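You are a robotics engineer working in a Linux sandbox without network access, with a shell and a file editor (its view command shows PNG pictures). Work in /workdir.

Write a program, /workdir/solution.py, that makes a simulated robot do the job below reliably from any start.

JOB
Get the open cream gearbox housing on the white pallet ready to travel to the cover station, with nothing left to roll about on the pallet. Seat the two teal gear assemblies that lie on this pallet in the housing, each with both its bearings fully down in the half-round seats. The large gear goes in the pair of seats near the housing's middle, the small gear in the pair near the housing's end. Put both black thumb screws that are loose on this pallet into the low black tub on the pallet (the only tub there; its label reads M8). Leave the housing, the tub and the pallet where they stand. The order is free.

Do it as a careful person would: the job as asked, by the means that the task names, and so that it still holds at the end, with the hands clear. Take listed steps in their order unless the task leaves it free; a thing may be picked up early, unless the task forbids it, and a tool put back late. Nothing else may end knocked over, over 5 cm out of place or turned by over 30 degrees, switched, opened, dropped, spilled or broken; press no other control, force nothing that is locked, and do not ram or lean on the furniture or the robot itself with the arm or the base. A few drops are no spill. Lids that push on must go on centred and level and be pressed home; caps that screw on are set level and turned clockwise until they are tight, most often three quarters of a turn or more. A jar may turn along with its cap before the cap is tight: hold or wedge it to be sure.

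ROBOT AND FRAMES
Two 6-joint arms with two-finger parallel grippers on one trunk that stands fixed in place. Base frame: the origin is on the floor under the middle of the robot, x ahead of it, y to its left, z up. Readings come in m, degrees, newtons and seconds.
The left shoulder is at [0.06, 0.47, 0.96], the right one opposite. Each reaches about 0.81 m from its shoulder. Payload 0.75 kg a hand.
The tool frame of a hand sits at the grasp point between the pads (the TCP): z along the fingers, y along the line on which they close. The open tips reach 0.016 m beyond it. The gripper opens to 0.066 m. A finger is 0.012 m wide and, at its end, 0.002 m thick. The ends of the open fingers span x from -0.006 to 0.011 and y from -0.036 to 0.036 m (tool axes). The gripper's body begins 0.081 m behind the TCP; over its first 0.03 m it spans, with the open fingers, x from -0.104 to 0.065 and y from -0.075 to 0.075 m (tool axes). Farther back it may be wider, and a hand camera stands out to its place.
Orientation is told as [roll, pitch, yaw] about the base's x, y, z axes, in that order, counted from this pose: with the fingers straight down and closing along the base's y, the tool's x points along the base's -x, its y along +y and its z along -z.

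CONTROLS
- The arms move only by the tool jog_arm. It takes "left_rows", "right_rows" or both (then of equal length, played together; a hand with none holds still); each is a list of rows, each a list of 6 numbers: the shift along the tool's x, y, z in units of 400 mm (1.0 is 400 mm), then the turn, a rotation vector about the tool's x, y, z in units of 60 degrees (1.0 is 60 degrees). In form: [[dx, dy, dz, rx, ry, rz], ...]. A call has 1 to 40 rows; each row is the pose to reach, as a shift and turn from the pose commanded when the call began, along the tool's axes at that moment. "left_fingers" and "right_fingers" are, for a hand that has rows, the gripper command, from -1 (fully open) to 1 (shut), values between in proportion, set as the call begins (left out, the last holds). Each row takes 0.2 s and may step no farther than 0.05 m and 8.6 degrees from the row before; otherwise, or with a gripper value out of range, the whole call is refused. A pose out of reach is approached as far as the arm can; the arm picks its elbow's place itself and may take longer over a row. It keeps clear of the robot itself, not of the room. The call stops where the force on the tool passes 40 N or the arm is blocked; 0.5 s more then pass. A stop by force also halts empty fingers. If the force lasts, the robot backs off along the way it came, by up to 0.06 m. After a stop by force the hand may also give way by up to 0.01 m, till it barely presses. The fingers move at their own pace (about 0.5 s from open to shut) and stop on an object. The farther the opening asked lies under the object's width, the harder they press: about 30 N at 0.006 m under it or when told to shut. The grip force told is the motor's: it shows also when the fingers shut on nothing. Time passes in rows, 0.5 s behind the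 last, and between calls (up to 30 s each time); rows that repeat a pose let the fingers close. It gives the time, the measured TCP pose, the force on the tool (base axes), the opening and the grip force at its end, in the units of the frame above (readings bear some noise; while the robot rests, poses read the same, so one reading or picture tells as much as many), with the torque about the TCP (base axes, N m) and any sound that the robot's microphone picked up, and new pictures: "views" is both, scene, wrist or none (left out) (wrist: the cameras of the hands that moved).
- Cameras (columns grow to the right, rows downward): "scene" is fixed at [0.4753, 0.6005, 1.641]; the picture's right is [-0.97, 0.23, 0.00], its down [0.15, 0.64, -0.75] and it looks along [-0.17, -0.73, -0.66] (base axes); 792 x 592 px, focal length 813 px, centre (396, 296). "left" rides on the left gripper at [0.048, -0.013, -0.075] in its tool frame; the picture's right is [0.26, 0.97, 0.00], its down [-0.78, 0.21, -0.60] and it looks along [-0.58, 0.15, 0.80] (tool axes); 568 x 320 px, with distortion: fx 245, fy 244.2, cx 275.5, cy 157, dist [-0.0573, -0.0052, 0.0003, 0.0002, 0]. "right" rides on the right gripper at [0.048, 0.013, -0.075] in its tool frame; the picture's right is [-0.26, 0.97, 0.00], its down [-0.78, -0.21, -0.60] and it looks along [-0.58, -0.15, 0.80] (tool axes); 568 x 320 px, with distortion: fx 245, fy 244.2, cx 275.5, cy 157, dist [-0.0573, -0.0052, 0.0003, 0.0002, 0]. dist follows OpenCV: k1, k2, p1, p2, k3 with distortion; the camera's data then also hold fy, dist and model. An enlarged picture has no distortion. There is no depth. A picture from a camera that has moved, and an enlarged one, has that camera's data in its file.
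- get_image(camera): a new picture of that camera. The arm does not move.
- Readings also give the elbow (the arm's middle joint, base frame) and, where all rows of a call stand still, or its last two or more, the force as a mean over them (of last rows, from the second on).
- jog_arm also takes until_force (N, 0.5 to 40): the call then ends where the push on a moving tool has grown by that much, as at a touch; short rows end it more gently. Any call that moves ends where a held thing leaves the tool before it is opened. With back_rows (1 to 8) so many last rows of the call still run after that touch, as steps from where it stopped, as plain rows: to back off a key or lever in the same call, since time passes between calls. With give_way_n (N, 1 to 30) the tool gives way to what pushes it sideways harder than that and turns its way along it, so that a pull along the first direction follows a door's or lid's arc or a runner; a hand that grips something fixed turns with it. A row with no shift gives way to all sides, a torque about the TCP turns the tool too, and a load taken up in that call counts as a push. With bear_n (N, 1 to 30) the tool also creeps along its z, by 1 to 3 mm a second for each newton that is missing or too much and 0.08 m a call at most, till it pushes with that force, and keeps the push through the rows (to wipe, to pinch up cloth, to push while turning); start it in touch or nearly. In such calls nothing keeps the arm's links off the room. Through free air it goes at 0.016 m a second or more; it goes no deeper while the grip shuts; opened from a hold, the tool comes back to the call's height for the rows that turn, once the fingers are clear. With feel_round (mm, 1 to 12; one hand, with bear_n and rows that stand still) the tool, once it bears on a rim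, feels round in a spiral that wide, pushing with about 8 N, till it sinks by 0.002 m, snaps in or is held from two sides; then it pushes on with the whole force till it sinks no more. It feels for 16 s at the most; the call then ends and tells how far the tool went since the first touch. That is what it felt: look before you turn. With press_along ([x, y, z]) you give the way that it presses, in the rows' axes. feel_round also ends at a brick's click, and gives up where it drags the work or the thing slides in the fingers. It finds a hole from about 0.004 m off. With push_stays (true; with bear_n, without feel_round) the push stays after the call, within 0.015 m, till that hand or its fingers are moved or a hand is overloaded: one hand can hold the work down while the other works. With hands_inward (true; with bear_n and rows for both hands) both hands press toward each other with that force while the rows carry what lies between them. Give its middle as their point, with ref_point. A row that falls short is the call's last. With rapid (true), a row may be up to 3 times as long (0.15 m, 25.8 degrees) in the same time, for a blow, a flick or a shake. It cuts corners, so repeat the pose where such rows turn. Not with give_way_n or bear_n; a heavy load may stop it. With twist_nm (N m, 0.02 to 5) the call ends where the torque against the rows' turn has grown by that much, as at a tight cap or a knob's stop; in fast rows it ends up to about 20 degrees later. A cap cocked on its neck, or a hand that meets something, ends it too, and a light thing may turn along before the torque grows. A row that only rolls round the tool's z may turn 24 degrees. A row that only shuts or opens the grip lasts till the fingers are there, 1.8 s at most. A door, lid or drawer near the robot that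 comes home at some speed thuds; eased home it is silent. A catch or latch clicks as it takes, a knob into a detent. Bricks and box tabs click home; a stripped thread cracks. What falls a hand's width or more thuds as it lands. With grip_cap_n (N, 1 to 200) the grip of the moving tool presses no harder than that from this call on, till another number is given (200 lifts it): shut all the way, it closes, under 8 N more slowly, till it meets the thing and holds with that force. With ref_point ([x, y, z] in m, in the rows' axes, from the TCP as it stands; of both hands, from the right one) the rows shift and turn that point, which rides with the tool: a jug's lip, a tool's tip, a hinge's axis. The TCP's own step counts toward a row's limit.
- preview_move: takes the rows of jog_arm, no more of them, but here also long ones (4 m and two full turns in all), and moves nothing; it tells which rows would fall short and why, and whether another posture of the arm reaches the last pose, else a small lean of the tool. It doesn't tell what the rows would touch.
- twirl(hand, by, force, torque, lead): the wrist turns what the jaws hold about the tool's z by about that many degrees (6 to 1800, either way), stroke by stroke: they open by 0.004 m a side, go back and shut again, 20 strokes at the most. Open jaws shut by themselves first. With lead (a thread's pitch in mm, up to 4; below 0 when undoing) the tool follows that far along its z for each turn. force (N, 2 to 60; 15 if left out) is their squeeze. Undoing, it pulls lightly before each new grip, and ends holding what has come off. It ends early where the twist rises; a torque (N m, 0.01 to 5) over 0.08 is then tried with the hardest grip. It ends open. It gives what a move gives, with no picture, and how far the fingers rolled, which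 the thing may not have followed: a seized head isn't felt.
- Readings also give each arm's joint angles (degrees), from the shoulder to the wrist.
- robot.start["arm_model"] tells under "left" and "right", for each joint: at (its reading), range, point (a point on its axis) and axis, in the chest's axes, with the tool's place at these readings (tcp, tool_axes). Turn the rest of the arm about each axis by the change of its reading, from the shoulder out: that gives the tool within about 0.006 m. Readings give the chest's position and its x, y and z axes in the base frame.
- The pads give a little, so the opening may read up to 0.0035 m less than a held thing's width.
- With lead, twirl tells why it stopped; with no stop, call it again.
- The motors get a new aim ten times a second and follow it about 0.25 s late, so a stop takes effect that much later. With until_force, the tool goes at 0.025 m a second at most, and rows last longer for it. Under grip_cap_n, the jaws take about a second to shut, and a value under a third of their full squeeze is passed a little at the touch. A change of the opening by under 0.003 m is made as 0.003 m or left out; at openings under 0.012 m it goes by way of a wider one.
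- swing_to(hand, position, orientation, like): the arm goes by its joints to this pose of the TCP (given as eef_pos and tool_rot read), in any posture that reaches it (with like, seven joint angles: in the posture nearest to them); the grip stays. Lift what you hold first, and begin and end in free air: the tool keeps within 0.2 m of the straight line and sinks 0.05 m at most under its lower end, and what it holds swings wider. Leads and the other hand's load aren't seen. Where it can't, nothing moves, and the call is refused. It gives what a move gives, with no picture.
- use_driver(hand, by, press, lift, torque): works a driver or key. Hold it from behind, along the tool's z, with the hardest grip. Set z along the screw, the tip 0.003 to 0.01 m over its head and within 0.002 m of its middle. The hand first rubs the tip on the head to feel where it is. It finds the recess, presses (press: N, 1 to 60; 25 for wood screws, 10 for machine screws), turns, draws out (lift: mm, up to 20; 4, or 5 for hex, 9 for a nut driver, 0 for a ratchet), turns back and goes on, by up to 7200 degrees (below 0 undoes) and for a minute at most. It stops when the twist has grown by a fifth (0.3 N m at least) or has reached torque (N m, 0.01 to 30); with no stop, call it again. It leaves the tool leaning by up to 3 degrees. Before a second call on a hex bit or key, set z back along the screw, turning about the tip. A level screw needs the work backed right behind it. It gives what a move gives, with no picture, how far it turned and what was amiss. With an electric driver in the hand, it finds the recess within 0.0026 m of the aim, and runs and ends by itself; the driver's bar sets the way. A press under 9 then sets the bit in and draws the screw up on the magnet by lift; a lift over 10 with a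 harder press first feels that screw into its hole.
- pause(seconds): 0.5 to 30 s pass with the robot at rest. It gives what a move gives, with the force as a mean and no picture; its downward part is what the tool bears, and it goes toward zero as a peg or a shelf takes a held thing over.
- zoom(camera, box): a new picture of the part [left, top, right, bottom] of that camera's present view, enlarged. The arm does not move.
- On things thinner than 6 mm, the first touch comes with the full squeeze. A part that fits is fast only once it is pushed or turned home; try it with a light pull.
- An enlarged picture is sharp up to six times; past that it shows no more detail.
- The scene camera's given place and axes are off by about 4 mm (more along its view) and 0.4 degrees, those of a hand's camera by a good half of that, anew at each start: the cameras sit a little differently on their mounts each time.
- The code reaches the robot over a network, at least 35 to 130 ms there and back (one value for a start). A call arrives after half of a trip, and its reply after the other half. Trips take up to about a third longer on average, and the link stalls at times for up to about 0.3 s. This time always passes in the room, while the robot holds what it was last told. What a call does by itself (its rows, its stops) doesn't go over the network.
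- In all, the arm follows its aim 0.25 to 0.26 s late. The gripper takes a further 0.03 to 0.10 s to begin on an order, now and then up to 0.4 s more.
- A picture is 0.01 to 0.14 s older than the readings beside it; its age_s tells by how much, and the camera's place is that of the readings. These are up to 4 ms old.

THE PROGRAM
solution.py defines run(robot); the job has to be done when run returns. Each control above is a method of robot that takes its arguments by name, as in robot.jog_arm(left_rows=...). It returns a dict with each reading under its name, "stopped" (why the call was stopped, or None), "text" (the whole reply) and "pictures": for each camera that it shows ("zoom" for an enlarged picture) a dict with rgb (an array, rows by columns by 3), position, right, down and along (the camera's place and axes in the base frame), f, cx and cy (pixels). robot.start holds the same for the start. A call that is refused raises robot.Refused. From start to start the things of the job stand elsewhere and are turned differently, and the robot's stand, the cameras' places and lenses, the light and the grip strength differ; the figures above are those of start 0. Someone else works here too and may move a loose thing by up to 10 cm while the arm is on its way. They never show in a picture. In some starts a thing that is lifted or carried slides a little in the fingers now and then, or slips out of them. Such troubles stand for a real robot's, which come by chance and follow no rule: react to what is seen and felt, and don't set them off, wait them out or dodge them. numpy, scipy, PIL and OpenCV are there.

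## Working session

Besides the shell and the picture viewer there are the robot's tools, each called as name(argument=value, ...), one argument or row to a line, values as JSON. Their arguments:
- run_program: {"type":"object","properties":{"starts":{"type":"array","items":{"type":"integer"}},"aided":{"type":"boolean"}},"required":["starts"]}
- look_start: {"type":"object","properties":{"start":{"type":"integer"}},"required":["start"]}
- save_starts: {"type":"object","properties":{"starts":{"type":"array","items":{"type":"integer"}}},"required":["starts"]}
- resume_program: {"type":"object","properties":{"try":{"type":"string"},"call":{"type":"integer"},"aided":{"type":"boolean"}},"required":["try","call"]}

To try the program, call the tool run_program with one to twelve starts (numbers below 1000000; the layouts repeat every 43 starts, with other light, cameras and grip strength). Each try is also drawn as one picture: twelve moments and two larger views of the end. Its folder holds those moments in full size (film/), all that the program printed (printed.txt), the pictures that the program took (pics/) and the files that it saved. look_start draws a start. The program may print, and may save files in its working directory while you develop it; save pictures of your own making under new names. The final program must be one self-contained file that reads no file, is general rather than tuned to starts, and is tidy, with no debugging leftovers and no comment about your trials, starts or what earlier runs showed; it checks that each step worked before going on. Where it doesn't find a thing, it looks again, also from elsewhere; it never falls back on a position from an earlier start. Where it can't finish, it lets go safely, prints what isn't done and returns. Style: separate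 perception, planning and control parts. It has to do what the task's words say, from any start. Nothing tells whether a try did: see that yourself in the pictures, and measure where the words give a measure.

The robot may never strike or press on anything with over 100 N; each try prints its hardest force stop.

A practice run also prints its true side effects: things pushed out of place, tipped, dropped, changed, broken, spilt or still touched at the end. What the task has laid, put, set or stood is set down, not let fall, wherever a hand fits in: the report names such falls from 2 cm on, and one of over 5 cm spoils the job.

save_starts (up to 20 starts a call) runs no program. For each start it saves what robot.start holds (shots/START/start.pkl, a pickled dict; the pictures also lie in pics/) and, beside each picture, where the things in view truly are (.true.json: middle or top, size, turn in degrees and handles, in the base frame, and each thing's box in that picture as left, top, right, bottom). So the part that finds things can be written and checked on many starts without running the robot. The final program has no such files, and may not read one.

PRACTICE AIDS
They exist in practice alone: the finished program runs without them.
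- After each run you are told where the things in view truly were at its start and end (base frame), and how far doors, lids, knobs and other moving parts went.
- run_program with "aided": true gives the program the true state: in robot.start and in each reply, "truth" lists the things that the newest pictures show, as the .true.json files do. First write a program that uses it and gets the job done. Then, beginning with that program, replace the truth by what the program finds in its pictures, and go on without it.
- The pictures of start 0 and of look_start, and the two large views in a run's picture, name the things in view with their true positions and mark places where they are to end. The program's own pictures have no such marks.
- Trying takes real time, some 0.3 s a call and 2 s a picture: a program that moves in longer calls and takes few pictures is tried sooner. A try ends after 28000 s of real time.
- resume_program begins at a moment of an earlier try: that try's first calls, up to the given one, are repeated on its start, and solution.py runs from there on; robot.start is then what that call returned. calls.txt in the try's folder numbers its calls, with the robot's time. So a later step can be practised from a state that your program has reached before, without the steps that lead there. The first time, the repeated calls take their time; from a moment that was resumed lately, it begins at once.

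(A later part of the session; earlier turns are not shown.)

run_program(
  starts=[40,83,126],
)

```text
start 40: the program ran to its end; ended at 358 s after 161 calls; force stops 0; side effects: none; picture: runs/037_start40/film.png
truly, at the start (base frame, m): small gear assembly middle [0.423, 0.127, 0.944], turned 180.0 degrees; near housing's input seat top [0.422, -0.039, 0.974], turned -81.0 degrees; large gear assembly middle [0.573, 0.102, 0.966], turned 180.0 degrees; near housing's output seat top [0.357, -0.049, 0.974], turned -81.0 degrees; thumb screw middle [0.379, 0.069, 0.937], turned -173.0 degrees; parts tub middle [0.587, -0.037, 0.946], turned -171.0 degrees; thumb screw middle [0.399, -0.155, 0.937], turned -9.0 degrees; gearbox housing middle [0.37, -0.047, 0.959], turned -81.0 degrees; input shaft middle [0.427, 0.127, 0.944], turned to -0.0 degrees (shut 0.0, open 360.0); track roller middle [0.31, 0.154, 0.88], turned to 0.0 degrees (shut 0.0, open 360.0); track roller middle [0.31, 0.199, 0.88], turned to 0.0 degrees (shut 0.0, open 360.0); track roller middle [0.31, -0.21, 0.88], turned to 0.0 degrees (shut 0.0, open 360.0); track roller middle [0.31, 0.245, 0.88], turned to 0.0 degrees (shut 0.0, open 360.0); workpiece pallet middle [0.473, -0.008, 0.907], turned 180.0 degrees; track roller middle [0.31, -0.256, 0.88], turned to 0.0 degrees (shut 0.0, open 360.0); track roller middle [0.31, -0.301, 0.88], turned to 0.0 degrees (shut 0.0, open 360.0)
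truly, at the end (base frame, m): small gear assembly middle [0.423, -0.035, 0.998], turned 99.0 degrees; near housing's input seat top [0.423, -0.035, 0.974], turned -81.0 degrees; large gear assembly middle [0.358, -0.047, 0.998], turned -81.0 degrees; near housing's output seat top [0.358, -0.046, 0.974], turned -81.0 degrees; thumb screw middle [0.533, -0.067, 0.931], turned 14.0 degrees; parts tub middle [0.587, -0.035, 0.946], turned -171.0 degrees; thumb screw middle [0.597, -0.019, 0.931], turned -51.0 degrees; gearbox cover middle [0.414, -0.719, 1.029], turned 180.0 degrees; track roller middle [0.31, -0.574, 0.88], turned to -0.0 degrees (shut 0.0, open 360.0); track roller middle [0.31, -0.529, 0.88], turned to 0.0 degrees (shut 0.0, open 360.0); track roller middle [0.31, -0.483, 0.88], turned to 0.0 degrees (shut 0.0, open 360.0); gearbox housing middle [0.414, -0.719, 0.959], turned 180.0 degrees; track roller middle [0.31, -0.438, 0.88], turned to 0.0 degrees (shut 0.0, open 360.0); track roller middle [0.31, -0.392, 0.88], turned to 0.0 degrees (shut 0.0, open 360.0); track roller middle [0.31, -0.347, 0.88], turned to 0.0 degrees (shut 0.0, open 360.0); workpiece pallet middle [0.473, -0.728, 0.907], turned 180.0 degrees
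truly, parts that move: input shaft turns from 0 (shut) to 360 (open) degrees: -0 at the start, -63.6 to -0 on the way, -63.6 at the end; track roller turns from 0 (shut) to 360 (open) degrees: 0 at the start, 0 to 9.4 on the way, 9.4 at the end; track roller turns from 0 (shut) to 360 (open) degrees: 0 at the start, 0 to 0 on the way, 0 at the end; track roller turns from 0 (shut) to 360 (open) degrees: 0 at the start, 0 to 0 on the way, 0 at the end; track roller turns from 0 (shut) to 360 (open) degrees: 0 at the start, 0 to 0 on the way, 0 at the end; track roller turns from 0 (shut) to 360 (open) degrees: 0 at the start, 0 to 0 on the way, 0 at the end; track roller turns from 0 (shut) to 360 (open) degrees: 0 at the start, 0 to 0 on the way, 0 at the end; track roller turns from 0 (shut) to 360 (open) degrees: 0 at the start, 0 to 0 on the way, 0 at the end
Both gears are seated, and both screws are in the tub.

start 83: the program ran to its end; ended at 309 s after 154 calls; force stops 0; side effects: none; picture: runs/037_start83/film.png
truly, at the start (base frame, m): small gear assembly middle [0.423, 0.127, 0.944], turned 180.0 degrees; near housing's input seat top [0.422, -0.039, 0.974], turned -81.0 degrees; large gear assembly middle [0.573, 0.102, 0.966], turned 180.0 degrees; near housing's output seat top [0.357, -0.049, 0.974], turned -81.0 degrees; thumb screw middle [0.379, 0.069, 0.937], turned -173.0 degrees; parts tub middle [0.587, -0.037, 0.946], turned -171.0 degrees; thumb screw middle [0.399, -0.155, 0.937], turned -9.0 degrees; gearbox housing middle [0.37, -0.047, 0.959], turned -81.0 degrees; input shaft middle [0.427, 0.127, 0.944], turned to -0.0 degrees (shut 0.0, open 360.0); track roller middle [0.31, -0.165, 0.88], turned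 to 0.0 degrees (shut 0.0, open 360.0); track roller middle [0.31, 0.154, 0.88], turned to 0.0 degrees (shut 0.0, open 360.0); track roller middle [0.31, 0.199, 0.88], turned to 0.0 degrees (shut 0.0, open 360.0); track roller middle [0.31, -0.21, 0.88], turned to 0.0 degrees (shut 0.0, open 360.0); track roller middle [0.31, 0.245, 0.88], turned to 0.0 degrees (shut 0.0, open 360.0); track roller middle [0.31, -0.256, 0.88], turned to 0.0 degrees (shut 0.0, open 360.0); workpiece pallet middle [0.473, -0.008, 0.907], turned 180.0 degrees
truly, at the end (base frame, m): small gear assembly middle [0.423, -0.04, 0.998], turned 99.0 degrees; near housing's input seat top [0.423, -0.039, 0.974], turned -81.0 degrees; large gear assembly middle [0.358, -0.052, 0.998], turned -81.0 degrees; near housing's output seat top [0.358, -0.05, 0.974], turned -81.0 degrees; thumb screw middle [0.576, -0.037, 0.931], turned -103.0 degrees; parts tub middle [0.587, -0.038, 0.946], turned -171.0 degrees; thumb screw middle [0.544, -0.079, 0.933], turned -61.0 degrees; gearbox cover middle [0.414, -0.719, 1.029], turned 180.0 degrees; track roller middle [0.31, -0.574, 0.88], turned to -0.0 degrees (shut 0.0, open 360.0); track roller middle [0.31, -0.529, 0.88], turned to 0.0 degrees (shut 0.0, open 360.0); track roller middle [0.31, -0.483, 0.88], turned to 0.0 degrees (shut 0.0, open 360.0); gearbox housing middle [0.414, -0.719, 0.959], turned 180.0 degrees; track roller middle [0.31, -0.438, 0.88], turned to 0.0 degrees (shut 0.0, open 360.0); track roller middle [0.31, -0.392, 0.88], turned to 0.0 degrees (shut 0.0, open 360.0); track roller middle [0.31, -0.347, 0.88], turned to 0.0 degrees (shut 0.0, open 360.0); workpiece pallet middle [0.473, -0.728, 0.907], turned 180.0 degrees
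truly, parts that move: input shaft turns from 0 (shut) to 360 (open) degrees: -0 at the start, -41.7 to 16.7 on the way, -41.7 at the end; track roller turns from 0 (shut) to 360 (open) degrees: 0 at the start, 0 to 0 on the way, 0 at the end; track roller turns from 0 (shut) to 360 (open) degrees: 0 at the start, -2.3 to 2.7 on the way, -2.3 at the end; track roller turns from 0 (shut) to 360 (open) degrees: 0 at the start, 0 to 0 on the way, 0 at the end; track roller turns from 0 (shut) to 360 (open) degrees: 0 at the start, 0 to 0 on the way, 0 at the end; track roller turns from 0 (shut) to 360 (open) degrees: 0 at the start, 0 to 0 on the way, 0 at the end; track roller turns from 0 (shut) to 360 (open) degrees: 0 at the start, 0 to 0 on the way, 0 at the end; track roller turns from 0 (shut) to 360 (open) degrees: 0 at the start, 0 to 0 on the way, 0 at the end
Both gears are seated, and both screws are in the tub.

start 126: the program ran to its end; ended at 777 s after 408 calls; force stops 55, the hardest at 40 N; side effects: none; picture: runs/037_start126/film.png
truly, at the start (base frame, m): small gear assembly middle [0.423, 0.127, 0.944], turned 180.0 degrees; near housing's input seat top [0.422, -0.039, 0.974], turned -81.0 degrees; large gear assembly middle [0.573, 0.102, 0.966], turned 180.0 degrees; near housing's output seat top [0.357, -0.049, 0.974], turned -81.0 degrees; thumb screw middle [0.379, 0.069, 0.937], turned -173.0 degrees; parts tub middle [0.587, -0.037, 0.946], turned -171.0 degrees; thumb screw middle [0.399, -0.155, 0.937], turned -9.0 degrees; gearbox housing middle [0.37, -0.047, 0.959], turned -81.0 degrees; input shaft middle [0.427, 0.127, 0.944], turned to -0.0 degrees (shut 0.0, open 360.0); track roller middle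 [0.31, 0.154, 0.88], turned to 0.0 degrees (shut 0.0, open 360.0); track roller middle [0.31, -0.165, 0.88], turned to 0.0 degrees (shut 0.0, open 360.0); track roller middle [0.31, 0.199, 0.88], turned to 0.0 degrees (shut 0.0, open 360.0); track roller middle [0.31, -0.21, 0.88], turned to 0.0 degrees (shut 0.0, open 360.0); track roller middle [0.31, 0.245, 0.88], turned to 0.0 degrees (shut 0.0, open 360.0); track roller middle [0.31, -0.256, 0.88], turned to 0.0 degrees (shut 0.0, open 360.0); workpiece pallet middle [0.473, -0.008, 0.907], turned 180.0 degrees
truly, at the end (base frame, m): small gear assembly middle [0.423, -0.029, 0.998], turned 101.0 degrees; near housing's input seat top [0.423, -0.029, 0.974], turned -79.0 degrees; large gear assembly middle [0.359, -0.043, 0.998], turned 102.0 degrees; near housing's output seat top [0.358, -0.042, 0.974], turned -79.0 degrees; thumb screw middle [0.57, -0.013, 0.933], turned -65.0 degrees; parts tub middle [0.587, -0.032, 0.946], turned -171.0 degrees; thumb screw middle [0.555, -0.044, 0.941], turned -7.0 degrees; gearbox cover middle [0.414, -0.719, 1.029], turned 180.0 degrees; track roller middle [0.31, -0.574, 0.88], turned to -0.0 degrees (shut 0.0, open 360.0); track roller middle [0.31, -0.529, 0.88], turned to 0.0 degrees (shut 0.0, open 360.0); track roller middle [0.31, -0.483, 0.88], turned to 0.0 degrees (shut 0.0, open 360.0); gearbox housing middle [0.414, -0.719, 0.959], turned 180.0 degrees; track roller middle [0.31, -0.438, 0.88], turned to 0.0 degrees (shut 0.0, open 360.0); track roller middle [0.31, -0.392, 0.88], turned to 0.0 degrees (shut 0.0, open 360.0); track roller middle [0.31, -0.347, 0.88], turned to 0.0 degrees (shut 0.0, open 360.0); workpiece pallet middle [0.473, -0.728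, 0.907], turned 180.0 degrees
truly, parts that move: input shaft turns from 0 (shut) to 360 (open) degrees: -0 at the start, -57.7 to 18.7 on the way, -54.7 at the end; track roller turns from 0 (shut) to 360 (open) degrees: 0 at the start, -0.4 to 21.1 on the way, 21.1 at the end; track roller turns from 0 (shut) to 360 (open) degrees: 0 at the start, 0 to 0 on the way, 0 at the end; track roller turns from 0 (shut) to 360 (open) degrees: 0 at the start, 0 to 0 on the way, 0 at the end; track roller turns from 0 (shut) to 360 (open) degrees: 0 at the start, 0 to 0 on the way, 0 at the end; track roller turns from 0 (shut) to 360 (open) degrees: 0 at the start, 0 to 0 on the way, 0 at the end; track roller turns from 0 (shut) to 360 (open) degrees: 0 at the start, 0 to 0 on the way, 0 at the end; track roller turns from 0 (shut) to 360 (open) degrees: 0 at the start, 0 to 0 on the way, 0 at the end
Setback: there is no room to set the small gear down.
Setback: the right hand was stopped on its way.
Setback: the right hand was stopped on its way.
Setback: the right hand was stopped on its way.
Both gears are seated, and both screws are in the tub.
```

```bash
cd /workdir && grep -v '^  mv\|settled\|confirm' runs/037_start126/log.txt | cut -c1-190 | awk '/STOP/{n++; if(n%8!=1) next} {print}' | sed -n '20,190p'
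```

```text
  rest 4.8 [  29.3  -20.9    0.  -166.4] [566.2 -28.5 963.7] sp30 
look 9 t66 -*thumb 0.74/25 [ 0.  -0.2  0.8] | tub 0.87/107 [-0.5  0.1  0. ] | large 0.72/119 [-0.   0.5 -0.4] | small 0.74/69 [-0.1 -0.1 -0.1]  off [-3.8 -2.3 -8.7 -3.8 -1.   2.1]  0.3s
  rest 4.8 [  29.3  -20.9    0.  -166.4] [566.2 -28.9 963.7] sp30 
find thumb screw  False 0.70/7 0.62/5 0.46/31  0.7s
find thumb screw fallen False 0.59/38 0.56/44 0.58/15  3.6s
scene 10 t85 housi 0.96/533 [-0.1 -0.  -0.2] | tub 0.94/191 [0.5 0.3 0. ] | large 0.77/306 [-0.2 -0.   0.2] | small 0.78/281 [-0.1  0.  -0.1] | thumb 0.95/79 [-0.1 -0.1 -0. ] missing []
== take thumb screw right t85
look 11 t101 housi 0.92/406 [-1.3 -1.4  3.4] | tub 0.88/61 [-0.8 -0.4 -2.1] | small 0.70/184 [ 1.  -0.6  0.2] | -thumb 0.51/44 [0.1 0.9 0.2]  off [ 2.1 -3.1 -0.2 -3.3 -2.   1. ]  0.4s
look 12 t104 housi 0.85/102 [-0.8  0.2  0.5] | tub 0.93/66 [-0.5 -0.9 -0.8] | -large 0.54/49 [-0.   0.2 -0.2] | small 0.82/142 [ 0.4 -0.  -1. ] | thumb 0.70/61 [1.6 0.2 0. ]  off [ 1.  -4.1 
look 13 t110 -large 0.42/82 [-0.   0.6 -0.5] | small 0.81/102 [ 0.  -0.3 -0.3] | thumb 0.91/79 [ 0.7  0.3 -0.6]  off [ 1.3 -3.4 -0.7 -3.4 -1.9  1.6]  0.4s
look 14 t114 -large 0.39/84 [-0.3 -0.3  1. ] | small 0.80/68 [ 0.2  0.  -0.1] | thumb 0.91/79 [ 1.2  0.1 -0.6]  off [ 0.7 -3.5 -0.5 -3.5 -1.9  1.7]  0.4s
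look 15 t116 *thumb 0.80/45 [-1.  -0.7  0.9] | -large 0.51/56 [-0.   0.1  0. ] | small 0.84/82 [ 0.2  0.1 -0. ]  off [ 0.6 -3.5 -0.5 -3.5 -1.9  1.7]  0.3s
look 16 t120 *thumb 0.95/53 [-0.1 -0.   0.1] | large 0.56/59 [-0.   0.2 -0.2] | small 0.80/102 [ 0.4 -0.2  0.2]  off [ 0.7 -3.4 -0.4 -3.5 -1.9  1.7]  0.3s
== put thumb screw right t120
  rest 4.8 [ 34.2 -24.4   0.   14.1] [580.7 -25.7 959.5] sp33 
look 17 t129 *thumb 0.93/52 [-0.4 -0.5  0.2] | housi 0.88/36 [-0.2  0.2 -0.3] | tub 0.72/84 [ 0.3 -0.  -0.4] | large 0.74/136 [ 0.1 -0.3 -0.2] | small 0.66/47 [-0.8 -0.5 -0. ]  off [-3.9  1.
  rest 4.7 [ 34.2 -24.3   0.   14.1] [580.4 -25.1 959.4] sp33 
look 18 t133 *thumb 0.93/52 [-0.2 -0.2  0.1] | tub 0.74/80 [ 0.  -0.4  0.2] | large 0.73/139 [-0.4  0.3 -0.6]  off [-3.7  1.7 -7.3 -3.7 -0.9  2.4]  0.3s
  rest 4.5 [ 34.2 -24.3   0.   14.1] [580.3 -25.3 959.5] sp34 
find thumb screw  False 0.71/20 0.56/9 0.00/0  0.8s
find thumb screw fallen False 0.81/51 0.61/47 0.00/0  3.8s
scene 19 t152 housi 0.96/532 [ 0.3 -0.1 -0.2] | tub 0.95/192 [0.2 0.3 0.1] | large 0.78/309 [-0.2 -0.1  0.1] | small 0.77/277 [-0.   0.2 -0. ] missing []
== take small gear left t152
look 20 t167 housi 0.99/239 [ 8.2 -1.9 -3.7] | small 0.87/153 [-0.   0.4  0.5]  off [-5.1  1.4  1.9 -1.1  1.6 -0.9]  0.4s
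look 21 t170 large 0.70/31 [ 0.9 -0.1  0.3] | small 0.87/289 [ 0.1 -1.1 -1.4]  off [-5.   0.5  3.2 -1.6  1.2 -0.9]  0.2s
look 22 t173 large 0.90/47 [ 0.3 -0.   0.3] | small 0.89/243 [0.1 0.1 0.6]  off [-4.9  0.7  2.6 -1.5  1.3 -0.7]  0.2s
look 23 t176 small 0.87/209 [-0.1  0.2  0. ]  off [-4.5  0.9  2.5 -1.5  1.3 -0.5]  0.2s
look 24 t178 *small 0.83/191 [-0.5  0.6 -0.1]  off [-4.5  0.9  2.5 -1.5  1.3 -0.5]  0.2s
look 25 t181 *small 0.78/180 [ 0.1 -0.1  0.1] | large 0.89/40 [-0.8  0.2  1. ]  off [-4.2  0.6  1.7 -1.4  1.3 -0.7]  0.2s
== put small gear left t181
  rest 14.2 [  9.3 -60.6   0.   65.7] [418.7 -41.3 998.2] sp18 [-35.2 122.2 -24.4  39.6 208.7 -24.4]
look 26 t188 *small 0.74/171 [-0.7 -0.1  0.5] | housi 0.85/164 [ 0.2 -0.2 -0.4] | large 0.58/84 [ 0.  -0.2 -0. ]  off [-0.2  5.1 -5.7  1.2  2.5  0.3]  0.5s
== set_down small gear left t188
  rest 17.2 [  9.6 -61.1   0.   65.8] [418.8 -41.2 998.2] sp19 [-112.6   20.6   69.7 -112.7   20.6   69.4]
look 27 t192 *small 0.74/172 [ 0.1  0.1 -0.1] | housi 0.90/130 [-0.   0.  -0.3] | -large 0.43/36 [0.  0.1 0.1]  off [ 0.   5.5 -5.6  0.8  2.5  0.3]  0.4s
  rest 55.1 [ 10.2 -61.5   0.   66.2] [418.8 -41.1 998.2] sp18 [-3.1 14.8 43.5 -3.8 14.7 43.9]
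look 28 t203 *small 0.60/124 [-0.9 -0.7  0.3] | housi 0.89/115 [0.5 0.2 0.1]  off [ 0.1  5.6 -5.7  0.7  2.5  0.4]  0.5s
  bearings small [-1.1 -0.3 10.7 -2.5 -0.5  9.8] True
look 29 t206 -**small 0.45/99 [ 6.2 -0.9 -0.5] | housi 0.91/117 [ 1.  -0.1  0.2]  off [ 0.   5.8 -5.7  0.7  2.5  0.4]  1.4s
look 30 t210 *small 0.71/147 [ 0.5  0.3 -0.4] | housi 0.80/111 [-0.3  2.3 -0.1] | -large 0.60/35 [-1.  -2.4 -1. ]  off [ 0.2  4.4 -5.8  0.6  2.6  0.2]  0.4s
!! Setback: there is no room to set the small gear down.
== put_back small gear left t210
== set_down small gear left t210
  rest 0.2 [-19.2   1.9   0.  132.5] [418.5 125.6 944.7] sp110 [  38.4 -108.4   92.7  -37.3 -195.4   92.8]
look 31 t226 *small 0.87/183 [-0.2 -1.6 -6.8] | large 0.92/49 [-0.9 -1.7  1.6]  off [-3.8  0.1  1.3 -1.6  1.7 -0.7]  0.3s
  rest 0.2 [-16.1   0.5   0.  132.8] [418.2 125.6 944.7] sp104 [ 3.2  1.5 29.7  3.1  1.5 27.3]
look 32 t235 *small 0.85/198 [-0.2  0.1 -0.4] | large 0.98/46 [ 0.  -0.1  0.2]  off [-3.9  0.3  0.6 -1.5  1.8 -0.6]  0.3s
  bearings small [ 3.7  0.2 11.6  3.7  1.1 11.4] True
look 33 t236 *small 0.92/215 [-0.  -0.  -0.2] | large 0.96/27 [-0.1 -0.2 -0.1]  off [-3.8  0.4  0.6 -1.5  1.7 -0.5]  0.2s
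  bearings small [ 0.8 -1.2  0.5  0.8 -0.5  0.4] True
look 34 t242 large 0.93/50 [-0.   0.4  1.2] | small 0.86/274 [-0.7 -2.  -2.3]  off [-3.8  0.8  0.5 -1.5  1.8 -0.7]  0.3s
look 35 t245 housi 0.93/186 [ 1.7  0.9 -0.9] | small 0.88/225 [0.3 0.2 0.4]  off [-4.8  1.4  0.6 -1.2  1.9 -1.4]  0.4s
find thumb screw  False 0.51/37 0.51/25 0.52/11  0.8s
find thumb screw fallen False 0.81/51 0.58/46 0.57/48  4.2s
scene 36 t254 housi 0.97/536 [ 0.5  0.8 -0.2] | tub 0.95/192 [-0.2 -0.7  0.1] | large 0.78/311 [ 0.1 -0.3  0.1] | small 0.75/269 [-0.5 -0.5  0.1] missing []
== take small gear left t254
look 37 t270 housi 0.95/474 [ 0.  -0.3 -1.4] | large 0.68/123 [ 0.   0.1 -0.3] | small 0.82/241 [0.8 0.7 0.4]  off [-4.5 -1.4  2.8 -1.5  1.8 -0.9]  0.6s
look 38 t274 housi 0.96/308 [-0.3 -0.  -0.1] | tub 1.00/53 [-0.7 -0.2 -0.4] | large 0.75/110 [ 0.1 -0.1 -0.4] | small 0.92/304 [-0.1 -0.   0.2]  off [-4.1 -1.5  2.9 -1.7  1.5 -0.9]  0.5s
look 39 t277 housi 0.94/177 [-0.  -0.  -0.1] | tub 1.00/52 [-0.1  0.3 -0.7] | large 0.73/69 [0.2 0.  0.1] | small 0.91/255 [0.  0.2 0.1]  off [-4.2 -1.4  2.5 -1.7  1.5 -0.7]  0.5s
look 40 t280 tub 1.00/27 [-0.1  0.  -0.2] | large 0.70/38 [0.4 0.  0.2] | small 0.85/207 [-0.1  0.2  0.5]  off [-4.3 -1.3  1.8 -1.6  1.7 -0.5]  0.3s
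look 41 t282 *small 0.84/189 [-1.3 -0.1  0. ] | large 0.72/43 [0.3 0.1 0.1]  off [-4.4 -1.3  1.8 -1.6  1.7 -0.5]  0.2s
look 42 t283 *small 0.85/194 [ 0.2 -0.1  0.2] | housi 0.97/61 [-0.  -0.5  0.1] | -large 0.50/28 [-0.1  0.5  0.1]  off [-4.6 -1.   2.  -1.6  1.6 -0.8]  0.3s
== put small gear left t283
  rest 6.1 [  11.3  -60.2    0.  -106.3] [356.  -49.3 998.2] sp20 [ 30.  136.4 -24.  101.5 222.6 -25.4]
look 43 t292 *small 0.75/169 [ 0.7  0.1 -2.2] | housi 0.94/223 [ 0.9 -0.2  1.5] | tub 0.77/57 [0.7 0.  1.3] | large 0.83/60 [ 0.  -0.5 -0.7]  off [-1.6  4.4 -7.   1.3  2.8  0.5]  0.5s
== set_down small gear left t292
  rest 4.6 [  11.9  -62.4    0.  -105.9] [356.1 -49.2 998.2] sp23 [-54.3  30.3  68.1 -55.3  30.1  67. ]
look 44 t296 *small 0.80/180 [ 0.1  0.  -0. ] | housi 0.90/138 [ 0.1 -0.2 -0. ] | tub 0.90/81 [0.1 0.  1.1] | large 0.82/74 [-0.1  0.  -0.4]  off [-0.7  5.2 -7.3  1.2  2.9  0.7]  0.5s
  rest 4.8 [  12.1  -61.8    0.  -105.8] [356.2 -49.2 998.2] sp21 [-1.6 14.4 37.3 -2.3 14.3 37.1]
look 45 t308 *small 0.76/170 [-0.5  0.1  0.4] | housi 0.87/136 [-1.2  1.7 -0.3] | -tub 0.85/23 [ 0.1 -1.7  0.2]  off [-0.4  5.2 -7.1  1.2  3.   0.6]  0.4s
  bearings small [-1.4 -0.5 12.7  0.5 -0.1 12.2] True
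look 46 t309 *small 0.83/189 [-0.  -0.1 -0.3] | housi 0.95/165 [-0.1  0.2  0.3]  off [-0.4  5.5 -7.4  1.2  2.9  0.7]  0.3s
  bearings small [-0.  -1.4  1.3  0.8 -1.2  1.3] True
look 47 t315 housi 0.94/331 [-0.1  0.   0.4] | tub 0.95/39 [ 0.7 -1.3  0.5] | small 0.87/211 [ 0.2  0.2 -1.7]  off [-0.2  4.8 -8.   1.3  3.   0.6]  0.6s
look 48 t321 housi 0.94/329 [-0.4 -0.2 -0.2] | tub 0.79/109 [-0.  -0.5 -0.9] | large 0.81/149 [-0.1 -0.5 -0. ] | small 0.78/147 [-0.6 -0.1  0.7]  off [-0.6  5.1 -7.8  1.2  2.7  0.7]  0.5s
find thumb screw  False 0.00/0 0.00/0 0.00/0  0.6s
find thumb screw fallen False 0.61/39 0.00/0 0.00/0  3.0s
scene 49 t333 housi 0.96/445 [-0.5 -0.  -0.1] | tub 0.95/192 [-0.3  0.3  0.1] | large 0.77/306 [-0.2 -0.6  0.1] | small 0.53/142 [-0.3  0.2  0. ] missing []
== take small gear right t333
look 50 t349 housi 0.85/347 [0.3 1.8 1.9] | large 1.00/41 [-0.2  0.9  0.5] | small 0.57/56 [-0.4 -0.1 -0. ]  off [-0.3 -4.9 -3.2 -3.7 -0.9  1.5]  0.3s
look 51 t352 housi 0.90/217 [ 0.1 -0.1  1. ] | small 0.80/237 [ 0.5  0.2 -1.4]  off [ 0.  -4.8 -2.1 -3.7 -1.5  1.5]  0.3s
look 52 t355 housi 0.89/190 [-0.1  0.1  0.5] | small 0.83/222 [-0.4  0.1 -0.2]  off [-0.2 -4.9 -2.5 -3.8 -1.7  1.7]  0.3s
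look 53 t358 housi 0.95/154 [-0.1  0.4 -0.1] | small 0.82/199 [-0.3  0.4  0.1]  off [-0.3 -5.3 -2.5 -3.8 -1.5  1.9]  0.3s
look 54 t359 *small 0.85/171 [-1.5  0.9 -0.2] | housi 0.92/121 [-0.  0.  0.]  off [-0.3 -5.4 -2.5 -3.8 -1.5  1.9]  0.2s
look 55 t361 *small 0.87/174 [ 0.  -0.1 -0.1] | housi 0.90/154 [ 0.1 -0.7  0.2]  off [-0.2 -4.7 -2.7 -3.7 -1.5  1.7]  0.4s
== put small gear right t361
  rest 0.5 [  5.4 -27.6   0.  140. ] [419.1 -34.6 998.1] sp64 [-66.1 -14.5  26.5 -66.3 -14.5  25.5]
look 56 t365 *small 0.73/151 [ 0.3  0.4 -0.7] | housi 0.91/250 [ 0.3 -0.4  0.6] | tub 1.00/26 [-0.3 -0.8 -0.2] | large 0.68/65 [0.1 0.1 0.2]  off [-0.  -3.8 -3.4 -3.7 -1.1  1.1]  0.4s
== set_down small gear right t365
  rest 0.5 [  5.5 -26.7   0.  140. ] [419.1 -34.5 998.1] sp63 [-40.9 -25.  121.4 -40.5 -24.9 121.8]
look 57 t368 *small 0.87/175 [-0.1 -0.3  0.4] | housi 0.93/109 [ 0.  -0.1 -1.1] | tub 0.90/36 [-0.3 -0.7 -0.1] | large 0.77/72 [-0.2  0.2 -0. ]  off [-0.3 -3.9 -3.  -3.8 -1.1  1.5]  0.4s
  rest 0.5 [  5.4 -26.3   0.  140.1] [419.2 -34.5 998.2] sp62 [-0.7 -1.  45.3 -0.8 -1.  44.4]
look 58 t375 *small 0.75/166 [1.  2.2 1.9] | housi 0.87/86 [-0.2  1.3 -0.1] | large 1.00/37 [-0.1  0.4 -0.1]  off [-0.3 -4.  -2.9 -3.8 -1.1  1.7]  0.3s
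  bearings small [ 0.   1.8 20.3  2.8  2.9 10.9] False
look 59 t377 *small 0.83/168 [ 0.1 -1.9 -1.8] | housi 0.93/107 [ 0.2 -0.2 -0. ] | -tub 0.76/16 [-0.1 -0.9 -0. ] | large 0.81/57 [-0.1  0.1 -0.1]  off [-0.1 -4.  -3.  -3.7 -1.   1.5]  0.3s
  rest 0.5 [  5.3 -25.    0.  139.8] [419.2 -33.3 998.2] sp58 [-1.2 -1.5 40.8 -0.7 -1.4 40. ]
look 60 t381 *small 0.80/164 [ 0.1  0.2 -0.5] | housi 0.97/256 [-0.1  0.   0.8] | large 0.72/53 [-0.   0.1 -0. ]  off [ 0.4 -4.  -3.2 -3.5 -0.8  1.2]  0.3s
look 61 t384 *small 0.83/168 [-0.  -0.3  0.4] | housi 0.94/105 [ 0.2 -0.2 -0.5] | tub 1.00/35 [-0.4 -0.7 -0. ] | large 0.76/60 [-0.1 -0.  -0.3]  off [-0.1 -4.  -3.2 -3.6 -0.8  1.5]  0.4s
  rest 0.5 [  5.5 -26.5   0.  139.8] [419.3 -33.3 998.2] sp63 [ 2.2 -0.1 40.8  2.4 -0.1 40.3]
look 62 t393 *small 0.82/169 [-0.2 -0.1  0.2] | housi 0.87/94 [-0.3 -0.2 -0.1] | large 1.00/31 [-0.1  0.  -0.2]  off [ 0.1 -4.  -2.9 -3.7 -0.9  1.7]  0.3s
  bearings small [ 0.4 -0.5  7.5  0.7 -0.4  7.8] True
look 63 t395 *small 0.82/168 [ 0.1  0.  -0.1] | housi 0.89/95 [ 0.   0.3 -0.3] | large 1.00/27 [-0.  -0.1 -0.1]  off [ 0.1 -4.  -2.6 -3.7 -0.9  1.7]  0.4s
  bearings small [ 0.4 -0.1 -0.   0.7 -0.1  0.4] True
look 64 t401 housi 0.87/274 [ 0.2 -0.1  0.2] | large 1.00/35 [-0.2  0.3 -0.1] | small 0.79/212 [ 0.2  0.2 -1.6]  off [ 0.3 -4.  -2.1 -3.7 -0.8  1.5]  0.5s
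look 65 t404 housi 0.88/340 [ 0.2 -0.3  0.2] | -tub 0.73/27 [-0.2 -0.2  0. ] | large 0.73/67 [ 0.1 -0.1 -0.1] | small 0.82/239 [-0.  -0.1 -0.4]  off [ 0.2 -3.7 -2.5 -3.7 -0.7  1.3]  0.4s
find thumb screw  False 0.60/25 0.56/14 0.00/0  0.7s
find thumb screw fallen False 0.72/47 0.56/47 0.55/43  3.2s
scene 66 t416 housi 0.95/445 [ 0.  -0.6 -0.1] | tub 0.94/192 [0.6 1.2 0. ] | large 0.75/299 [ 0.2 -0.6  0.1] | small 0.62/161 [-1.2 -0.8  0.3] missing []
  bearings small [-0.3 -0.7 -1.  -0.4 -0.7 -1.7] True
== take large gear right t416
look 67 t430 tub 0.96/44 [0.  0.5 0.4] | large 0.66/151 [0.9 1.7 0.3]  off [-6.5  4.1 -7.2 -3.1 -1.4  3.1]  0.2s
look 68 t433 tub 1.00/34 [ 0.1 -0.2  0.1] | large 0.68/128 [-0.6  0.2 -1.2]  off [-6.6  3.7 -7.2 -3.3 -1.5  2.8]  0.2s
look 69 t436 large 0.72/118 [-0.4  0.4  0. ]  off [-6.   3.1 -7.9 -3.4 -1.6  2.5]  0.2s
look 70 t437 *large 0.69/181 [2.1 1.8 0.9]  off [-6.   3.1 -7.9 -3.4 -1.6  2.5]  0.2s
  STOP row 7 ( force at 40 N (the reading spare 21
look 71 t459 *large 0.59/140 [-2.7 -7.8 -7.8]  off [-5.1  2.8 -8.2 -3.5 -1.6  2.3]  0.2s
== put large gear right t459
  rest 1.1 [  5.  -29.3   0.  -44.6] [354.5 -47.1 998.3] sp85 [251.6 163.3  -7.7 188.2 112.1  -8.3]
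  STOP row 4 ( force at 40 N (the reading spare 18
  STOP row 8 ( force at 40 N (the reading spare 15
!! Setback: the right hand was stopped on its way.
== put_back large gear right t482
== set_down large gear right t482
  rest 6.4 [ 58.8 -28.6   0.   17.5] [580.4 101.7 966.8] sp20 [-11.6 -16.8  33.2 -13.1 -20.5  32. ]
  STOP row 8 ( force at 40 N (the reading spare 12
!! Setback: the right hand was stopped on its way.
find large gear  True 0.77/303 0.76/291 0.69/274 [573.3  72.5 966. ] 1.3s
find thumb screw  False 0.89/17 0.70/7 0.00/0  0.7s
find thumb screw fallen False 0.53/34 0.50/42 0.50/39  3.1s
scene 72 t524 housi 0.96/453 [-0.   1.9 -0.1] | tub 0.84/171 [-0.1 -0.1 -0. ] | small 0.66/170 [-0.1 -0.1 -0. ] missing []
  bearings small [-0.4 -0.9 -1.  -0.6 -1.  -1.6] True
== take large gear right t524
look 73 t539 tub 0.84/53 [ 1.   0.4 -0.5] | large 0.67/184 [-0.1  0.8  1. ]  off [-7.6  3.6 -6.9 -3.4 -1.5  3. ]  0.2s
look 74 t542 tub 1.00/40 [0.1 0.1 0.2] | large 0.72/175 [0.2 0.4 0.1]  off [-7.6  3.5 -7.5 -3.5 -1.6  2.8]  0.2s
look 75 t545 tub 0.97/31 [ 0.1 -0.2  0. ] | large 0.70/170 [-0.6 -0.7 -0.2]  off [-7.2  3.3 -8.1 -3.6 -1.6  2.5]  0.2s
look 76 t547 *large 0.68/172 [-0.9  1.3  0.5] | tub 1.00/32 [0.1 0.1 0.2]  off [-7.2  3.2 -8.2 -3.6 -1.6  2.5]  0.2s
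  STOP row 9 ( force at 40 N (the reading spare 29
  STOP row 9 ( force at 40 N (the reading spare 26
!! Setback: the right hand was stopped on its way.
== put_back large gear right t572
== set_down large gear right t572
  rest 4.5 [ 54.9 -24.6   0.   19.8] [571.9  73.  966.1] sp22 [ 1.2 -6.5 31.   1.6 -5.8 30.4]
  STOP row 8 ( force at 40 N (the reading spare 21
look 77 t596 *large 0.70/178 [ 1.5  0.6 -0.4]  off [-5.4  2.3 -8.7 -3.8 -1.5  2.1]  0.2s
  rest 4.0 [ 57.8 -24.7   0.   20.6] [571.9  73.  966.1] sp29 [-10.2  -9.8  54.7  -9.6  -8.7  52.4]
look 78 t611 *large 0.66/165 [-1.4 -0.8  0.1] | tub 1.00/26 [ 0.3 -0.2  0.3]  off [-6.8  2.8 -8.7 -3.6 -1.6  2.4]  0.2s
  bearings large [-1.8  0.2  6.  -2.6 -1.6  7.2] True
look 79 t613 *large 0.70/175 [0.2 0.5 0.5] | tub 1.00/31 [-0.  -0.3 -0. ]  off [-7.1  2.9 -8.6 -3.6 -1.6  2.5]  0.2s
  bearings large [-0.2  0.5 -0.4 -0.6 -0.4  0.2] True
look 80 t622 large 0.76/114 [ 1.  -0.1 -0.5]  off [-7.   3.3 -8.2 -3.6 -1.5  2.5]  0.2s
find thumb screw  False 0.64/16 0.53/21 0.00/0  0.6s
find thumb screw fallen False 0.67/43 0.51/40 0.52/33  3.0s
scene 81 t632 housi 0.95/453 [ 0.   0.4 -0.1] | tub 0.93/161 [-0.2  0.2 -0.1] | small 0.61/157 [-0.1  0.  -0. ] | large 0.71/275 [ 0.8 -0.2  0.2] missing []
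  bearings small [-0.5 -1.  -1.  -0.7 -1.  -1.6] True
== take large gear left t632
look 82 t645 housi 0.98/390 [-1.1 -0.3 -0.5] | tub 0.90/154 [-0.1  0.6  0.3] | small 0.65/133 [ 0.2 -0.2  0.4] | large 0.80/175 [-0.2  0.7  0.2]  off [-0.1  2.9  5.9 -2.  -0.  -0.5]  0.7s
look 83 t649 housi 0.99/142 [0.  0.4 0.2] | tub 0.92/61 [-0.4 -0.8  0. ] | small 0.63/54 [ 0.  -0.1  0.1] | large 0.74/252 [ 0.7 -0.6 -0.2]  off [-0.1  3.7  6.3 -2.2 -0.4 -0.4]  0.4s
look 84 t652 housi 1.00/97 [0.1 0.3 0.7] | tub 0.89/68 [-0.5 -0.7 -0.2] | -small 0.45/15 [ 0.3 -0.1 -1.7] | large 0.77/200 [-0.2 -0.1 -0.3]  off [ 0.1  4.1  6.4 -2.1 -0.3 -0.3]  0.4s
look 85 t655 housi 1.00/70 [0.4 0.2 0.3] | tub 0.92/68 [-0.2 -0.7 -0.2] | large 0.83/186 [0.2 0.7 0.3]  off [ 0.2  4.4  6.3 -2.  -0.3 -0.3]  0.4s
look 86 t657 *large 0.70/167 [ 0.3 -0.3  0.1] | housi 0.99/69 [0.3 0.1 0.3] | tub 0.82/50 [-0.3 -0.4 -0.2]  off [ 0.3  4.5  6.4 -2.  -0.3 -0.3]  0.3s
look 87 t660 *large 0.77/183 [-0.6 -0.2 -0.3] | housi 0.98/140 [ 0.3  0.4 -0.2] | -tub 0.68/52 [0.5 0.4 0.2] | small 0.61/71 [0.1 0.3 0.9]  off [-0.7  4.1  5.4 -2.  -0.2 -0.5]  0.4s
== put large gear left t660
  rest 11.1 [ 12.2 -60.    0.   75.2] [354.6 -45.  998.3] sp21 [263.5 157.1  -4.6 192.8  70.1  -3.9]
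look 88 t681 *large 0.74/187 [ -1.6  -0.1 -10.7] | housi 0.95/114 [ 0.4  1.1 -1.3] | small 0.91/43 [0.8 1.2 1. ]  off [-1.4  5.2 -4.9  1.7  2.6  0.5]  0.5s
== set_down large gear left t681
  rest 6.6 [ 13.4 -66.8   0.   75.1] [354.6 -45.2 998.3] sp24 [-105.2   51.8   56.  -105.4   51.8   56.2]
look 89 t685 *large 0.76/197 [-2.1 -0.3 -3.7] | housi 0.89/73 [ 0.  -0.  -0.3] | -small 0.63/26 [0.4 0.7 0.5]  off [-0.1  5.9 -5.6  1.2  2.6  0.7]  0.4s
  rest 5.9 [ 13.5 -67.8   0.   75.1] [354.6 -45.1 998.3] sp25 [-3.4 14.6 33.4 -3.6 14.6 33.4]
look 90 t693 *large 0.59/163 [-0.7 -0.2 -2. ] | housi 0.84/129 [-0.1  0.3  0.3]  off [ 0.3  6.3 -5.9  1.2  2.5  0.8]  0.5s
  bearings large [ 0.1  0.8  7.8 -0.3  0.7  8.2] True
look 91 t694 -**large 0.54/46 [-12.   -1.4   1.9] | housi 0.81/125 [-1.  -0.2  0. ]  off [ 0.3  6.6 -5.8  1.2  2.5  0.9]  1.3s
```

View /workdir/runs/037_start126/film.png

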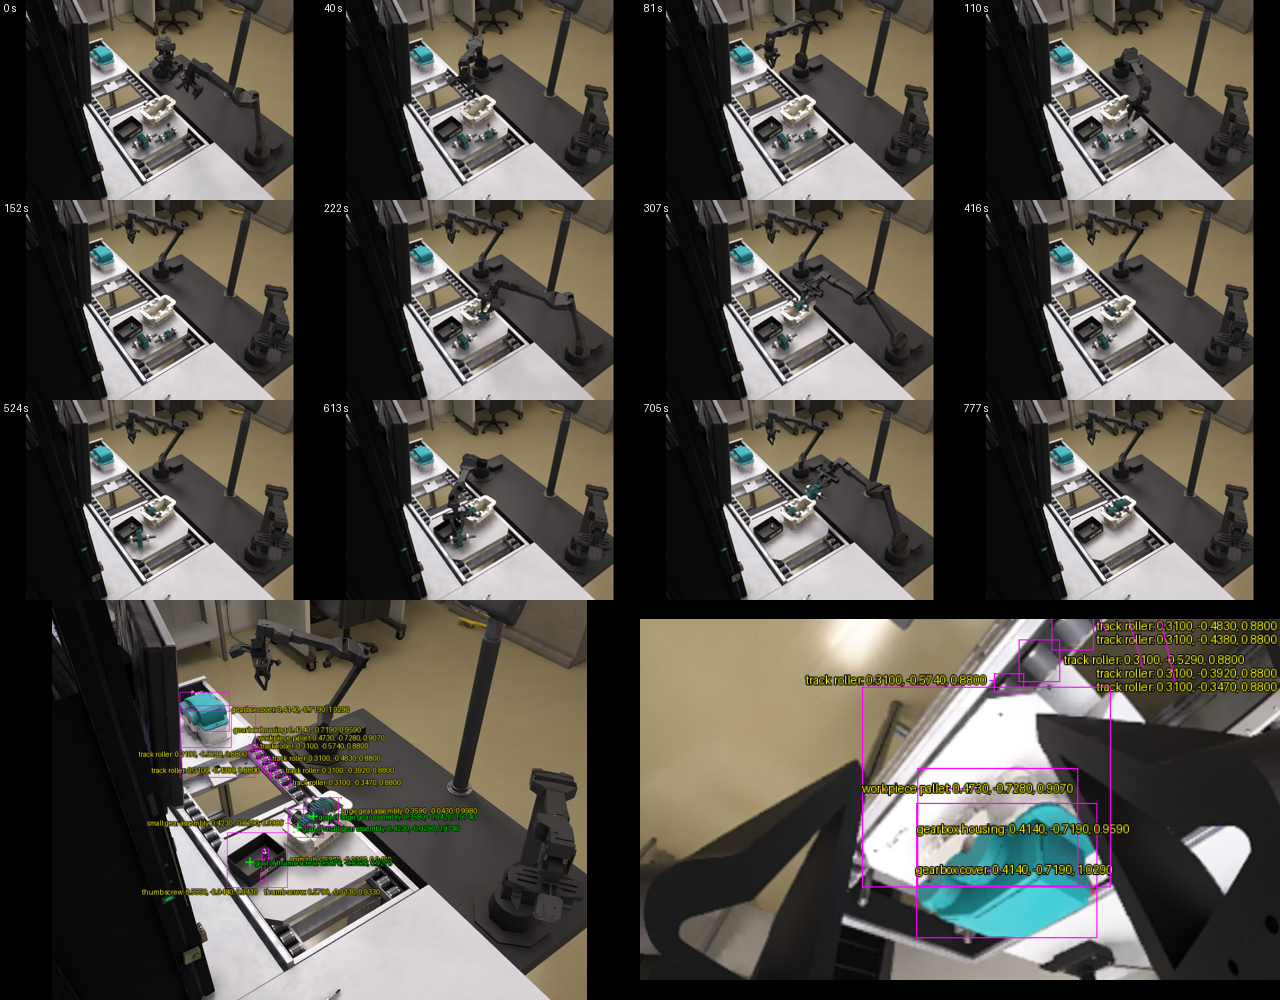

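```bash
cd /workdir && ls shots | sort -n | tr '\n' ' '; echo; cat dev/aid.py; echo ----; cat dev/lib.py; echo ----; cat dev/rl.py; echo ----; cat dev/ed.py; grep -n "class Gear" -A48 src/b_shapes.py; grep -n "class Pallet" -A40 src/b_shapes.py
```

```text
0 1 2 3 4 5 6 7 8 9 10 11 12 13 14 15 16 17 18 19 20 21 22 23 24 25 26 27 28 29 30 31 


# ---------------- aided survey
def _bodies(things):
    B=[]
    for t in things:
        n=t['name']
        if 'centre' not in t or t['centre'][1]<-.4 or 'yaw' not in t: continue
        c=np.array(t['centre']); y=t['yaw']*DEG
        if n=='gearbox housing': B.append(Body(HOUSING,flat_pose(c+[0,0,.039],y+np.pi)))
        if n=='large gear assembly': B.append(Body(LARGE_GEAR,flat_pose(c,y)))
        if n=='small gear assembly': B.append(Body(SMALL_GEAR,flat_pose(c,y+np.pi)))
        if n=='parts tub': B.append(Body(TUB,flat_pose(c-[0,0,.026],y)))
        if n=='thumb screw':
            B.append(Body(SCREW,pose_of(c+[0,0,.0115],SCREW.rests[0,:3,:3])))
    return B
----
import build as _b, pickle, json, sys, time
open('/workdir/dev/_all.py','w').write(_b.source())
from _all import *
from mont import mont
np.set_printoptions(precision=2,suppress=True,linewidth=160)
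def loadpic(p):
    c=json.load(open(p+'.json')); c={k:(np.array(v) if isinstance(v,list) else v) for k,v in c.items()}
    c['rgb']=cv2.imread(p+'.png')[...,::-1].copy(); return c
def canvas(view,s=1): return cv2.resize(view.rgb[...,::-1],None,fx=s,fy=s,interpolation=cv2.INTER_CUBIC)
def draw(im,view,body,others=(),col=None):
    s=im.shape[1]/view.size[0]
    e=visible_edges(view,body,list(others))
    if not len(e): return im
    px,n,off,st=match_edges(view,body.pose,e,2)
    for p,o,t in zip(px,off,st):
        if abs(p).max()<5000: cv2.circle(im,tuple(int(x) for x in ((p+.5)*s-.5)*16),16,col or ((0,200,0) if t>.25 and abs(o)<1 else (0,0,255)),-1,cv2.LINE_AA,4)
    return im
def label(im,t,y=16): cv2.putText(im,t,(4,y),0,.5,(0,0,0),3); cv2.putText(im,t,(4,y),0,.5,(0,255,255),1); return im
UP=rotation(-90*DEG*Y)
def bodies_from_truth(things):
    B={'screws':[]}
    for t in things:
        n=t['name']
        if 'centre' not in t or t['centre'][1]<-.4 or 'yaw' not in t: continue
        c=np.array(t['centre']); y=t['yaw']*DEG
        if n=='gearbox housing': B['housing']=Body(HOUSING,flat_pose(c+[0,0,.039],y+np.pi))
        if n=='large gear assembly': B['large']=Body(LARGE_GEAR,flat_pose(c,y))
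        if n=='small gear assembly': B['small']=Body(SMALL_GEAR,flat_pose(c,y+np.pi))
        if n=='parts tub': B['tub']=Body(TUB,flat_pose(c-[0,0,.026],y))
        if n=='thumb screw': B['screws'].append(Body(SCREW,pose_of(c+[0,0,.0115],UP)))
    return B
def allb(B): return [v for k,v in B.items() if k!='screws']+B['screws']
SH={s.name:s for s in(HOUSING,TUB,SCREW,*GEARS)}
def recview(r):
    c=r['cam']; v=View.of(dict(rgb=cv2.imdecode(r['rgb'],1),f=r['focal'],cx=r['centre'][0]+.5,cy=r['centre'][1]+.5,position=c[:3,3],along=c[:3,2],down=c[:3,1]))
    a=ARMS[r['hand']]; a.offset.values=r['offset']; tool=a.offset.true(r['reported'])
    B=[(Body(SH[n],p),s) for n,p,s in r['things']]
    if r['load']: B.append((Body(SH[r['load'][0]],tool@r['load'][1]),True))
    return v,B,Bulk(r['gap']).screens(tool),tool
_st=pickle.load(open('/workdir/shots/4/start.pkl','rb')); ARMS={h:Arm(h,_st['arm_model'][h],np.array(_st['chest position'])) for h in('left','right')}
----
from v4 import *
for k in (2,3,10,11,0,6):
    B,pal=layout(k); H=B['housing']; things=[H,B['tub'],B['small'],B['large']]
    g=B['small']; obs=[b for b in things if b is not g]
    for off in ((0,0,0),(-6,-5,-6),(-10,-6,-7)):
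        for a in ARMS.values(): a.offset.values[9:12]=np.array(off)*MM*(1,-1 if a.name=='right' else 1,1)*(1,-1,1)
        L,R=ARMS['left'],ARMS['right']
        out='%d %s'%(k,off)
        for a in (L,R):
            gr=plan_grips(a,g,obs); t=Transfer(a,g,gr,seat_of(H,SMALL_GEAR),obs); out+=' | direct %s %.1f'%(a.name,t.cost)
        st=seat_of(H,SMALL_GEAR,LARGE_GEAR); t=Transfer(L,g,plan_grips(L,g,obs),st,obs); b=Body(SMALL_GEAR,st.pose); t2=Transfer(R,b,plan_grips(R,b,obs),seat_of(H,SMALL_GEAR),obs)
        print(out,'| relay %.1f + %.1f'%(t.cost,t2.cost))
----
def sub(path, old, new):
    s=open(path).read(); assert s.count(old)==1,(path,old[:60],s.count(old)); open(path,'w').write(s.replace(old,new))
def between(path, a, b, new):
    s=open(path).read(); assert s.count(a)==1,(path,a,s.count(a)); i=s.index(a); j=s.index(b,i) if b else len(s); open(path,'w').write(s[:i]+new+s[j:])
A,B,C,D,E,F=['/workdir/src/'+n for n in('a_geometry.py','b_shapes.py','c_perception.py','d_planning.py','e_control.py','f_job.py')]
255:class Gear(Spindle):
256-    """Origin in the middle of the wheel; the long end of the shaft points along x."""
257-    least_share, least_count = 0.52, 70
258-    span = 44 * MM  # from the middle to the middle of a bearing
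259-    odd_spread = 15  # how far in height, mm, it may be from the odd resting pose it is found in
260-
261-    def __init__(self, name, mass, wheel_radius, wheel_width, hub_radius, short_end, grip_radii):
262-        discs = [(-wheel_width / 2, wheel_width / 2, wheel_radius, 0, "teal"), (-51, -37, 23.5, 1, "metal"), (37, 51, 23.5, 1, "metal")]
263-        shaft = [(-37, 37, hub_radius, 0, "dark"), (-short_end, -51, 6.85, 0.5, "dark"), (51, 88.5, 6.85, 0.5, "dark")]
264-        super().__init__(name, discs + shaft, wheel_width, 2.5)
265-        self.mass, self.discs = mass, Spindle(name, discs, wheel_width, 2.5)
266-        self.grip_radii = np.array(grip_radii) * MM  # how far from the axis the fingertips may take the wheel
267-        self.rests = lying(wheel_radius * MM, range(0, 360, 8))
268-        self.odd_rests = np.vstack([lying(height * MM, range(0, 360, 8), pitch) for pitch in (-16, 0, 16)
269-                                    for height in (wheel_radius, 85, 78 + wheel_radius)])
270-
271-    def edges(self, eye):
272-        """The outline, and the rims of the bearings' black seals, which lie a little deeper than their faces."""
273-        parts = [super().edges(eye)]
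274-        for x, way in ((-51, -1), (-37, 1), (37, -1), (51, 1)):
275-            sight = unit(eye - x * MM * X)
276-            if way * sight[0] > 0.2:
277-                parts.append(arc_edge((x * X + 0.9 * sight * (0, 1, 1) / abs(sight[0])) * MM, Y, Z, 19.6 * MM, 2 * np.pi, -1, self.step))
278-        return Edges.join(parts)
279-
280-
281-class Screw(Spindle):
282-    """Origin in the middle of the knob; x points away from the shank."""
283-    least_share, least_count = 0.7, 40
284-    span, mass, odd_spread = 14 * MM, 0.0, 1.5
285-    length, middle, ends = 34 * MM, -11.5 * MM * X, np.outer((-28.5, 5.5), MM * X)
286-    rests = lying(28.5 * MM, [0], -90)
287-    odd_rests = np.vstack([lying(9 * MM, range(0, 360, 20), -5), lying(5.5 * MM, [0], 90)])
288-
289-    def __init__(self):
290-        super().__init__("thumb screw", [(-5.5, 5.5, 9, 0.7, "dark"), (-11.5, -5.5, 5.5, 0, None),
291-                                         (-28.5, -11.5, 3, 0.5, "metal")], 18, 1.5)
292-
293-
294-PALLET, HOUSING, TUB, SCREW = Pallet(), Housing(), Tub(), Screw()
295-LARGE_GEAR, SMALL_GEAR = Gear("large gear", 0.3, 46, 24, 14.1, 66, (23, 28, 33)), Gear("small gear", 0.17, 24, 27, 12, 59, (15,))
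296-GEARS = LARGE_GEAR, SMALL_GEAR
297-
298-
299-class Convex:
300-    """A convex solid given by its corners."""
301-
302-    def __init__(self, corners):
303-        self.corners = np.asarray(corners, float)
77:class Pallet:
78-    """Origin in the middle of the top face, a rectangle with its corners cut off."""
79-    name = "pallet"
80-    rests = lying(0.0, range(-6, 7, 2))
81-    radius = 0.25
82-    half = np.array([191, 175]) * MM
83-    cut = 36 * MM
84-
85-    def __init__(self):
86-        quarter = [self.half * (1, 0), self.half - (0, self.cut), self.half - (self.cut, 0), self.half * (0, 1)]
87-        parts = []
88-        for signs in itertools.product((-1, 1), repeat=2):
89-            corners = [np.append(corner * signs, 0) for corner in quarter]
90-            parts += [line_edge(a, b, -unit(a + b), 1, step=step * MM) for a, b, step in zip(corners, corners[1:], (7, 3, 7))]
91-        self._edges = Edges.join(parts)
92-
93-    def edges(self, eye):
94-        return self._edges
95-
96-    def beyond(self, points):
97-        """How far outside the outline the points are, seen from above."""
98-        q = np.abs(points[..., :2]) - self.half
99-        return np.maximum(q.max(axis=-1), (q.sum(axis=-1) + self.cut) / np.sqrt(2))
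100-
101-    def spots(self, step, border):
102-        """A grid of points on the top face that keep this far inside the outline."""
103-        spots = np.stack(grid(*(np.arange(-half + border, half - border, step) for half in self.half), [0.0]), axis=1)
104-        return spots[self.beyond(spots) < MM - border]
105-
106-    def distance(self, points):
107-        return np.maximum(self.beyond(points), points[..., 2])
108-
109-
110-class Housing:
111-    """Origin in the middle of the top face, x along the shafts, y towards the roomy end."""
112-    name = "housing"
113-    rests = lying(78 * MM, range(0, 360, 4))
114-    least_share, least_count = 0.7, 120
115-    radius = 0.125
116-    seat_y = {"large gear": 13.5 * MM, "small gear": -52.5 * MM}
117-
```

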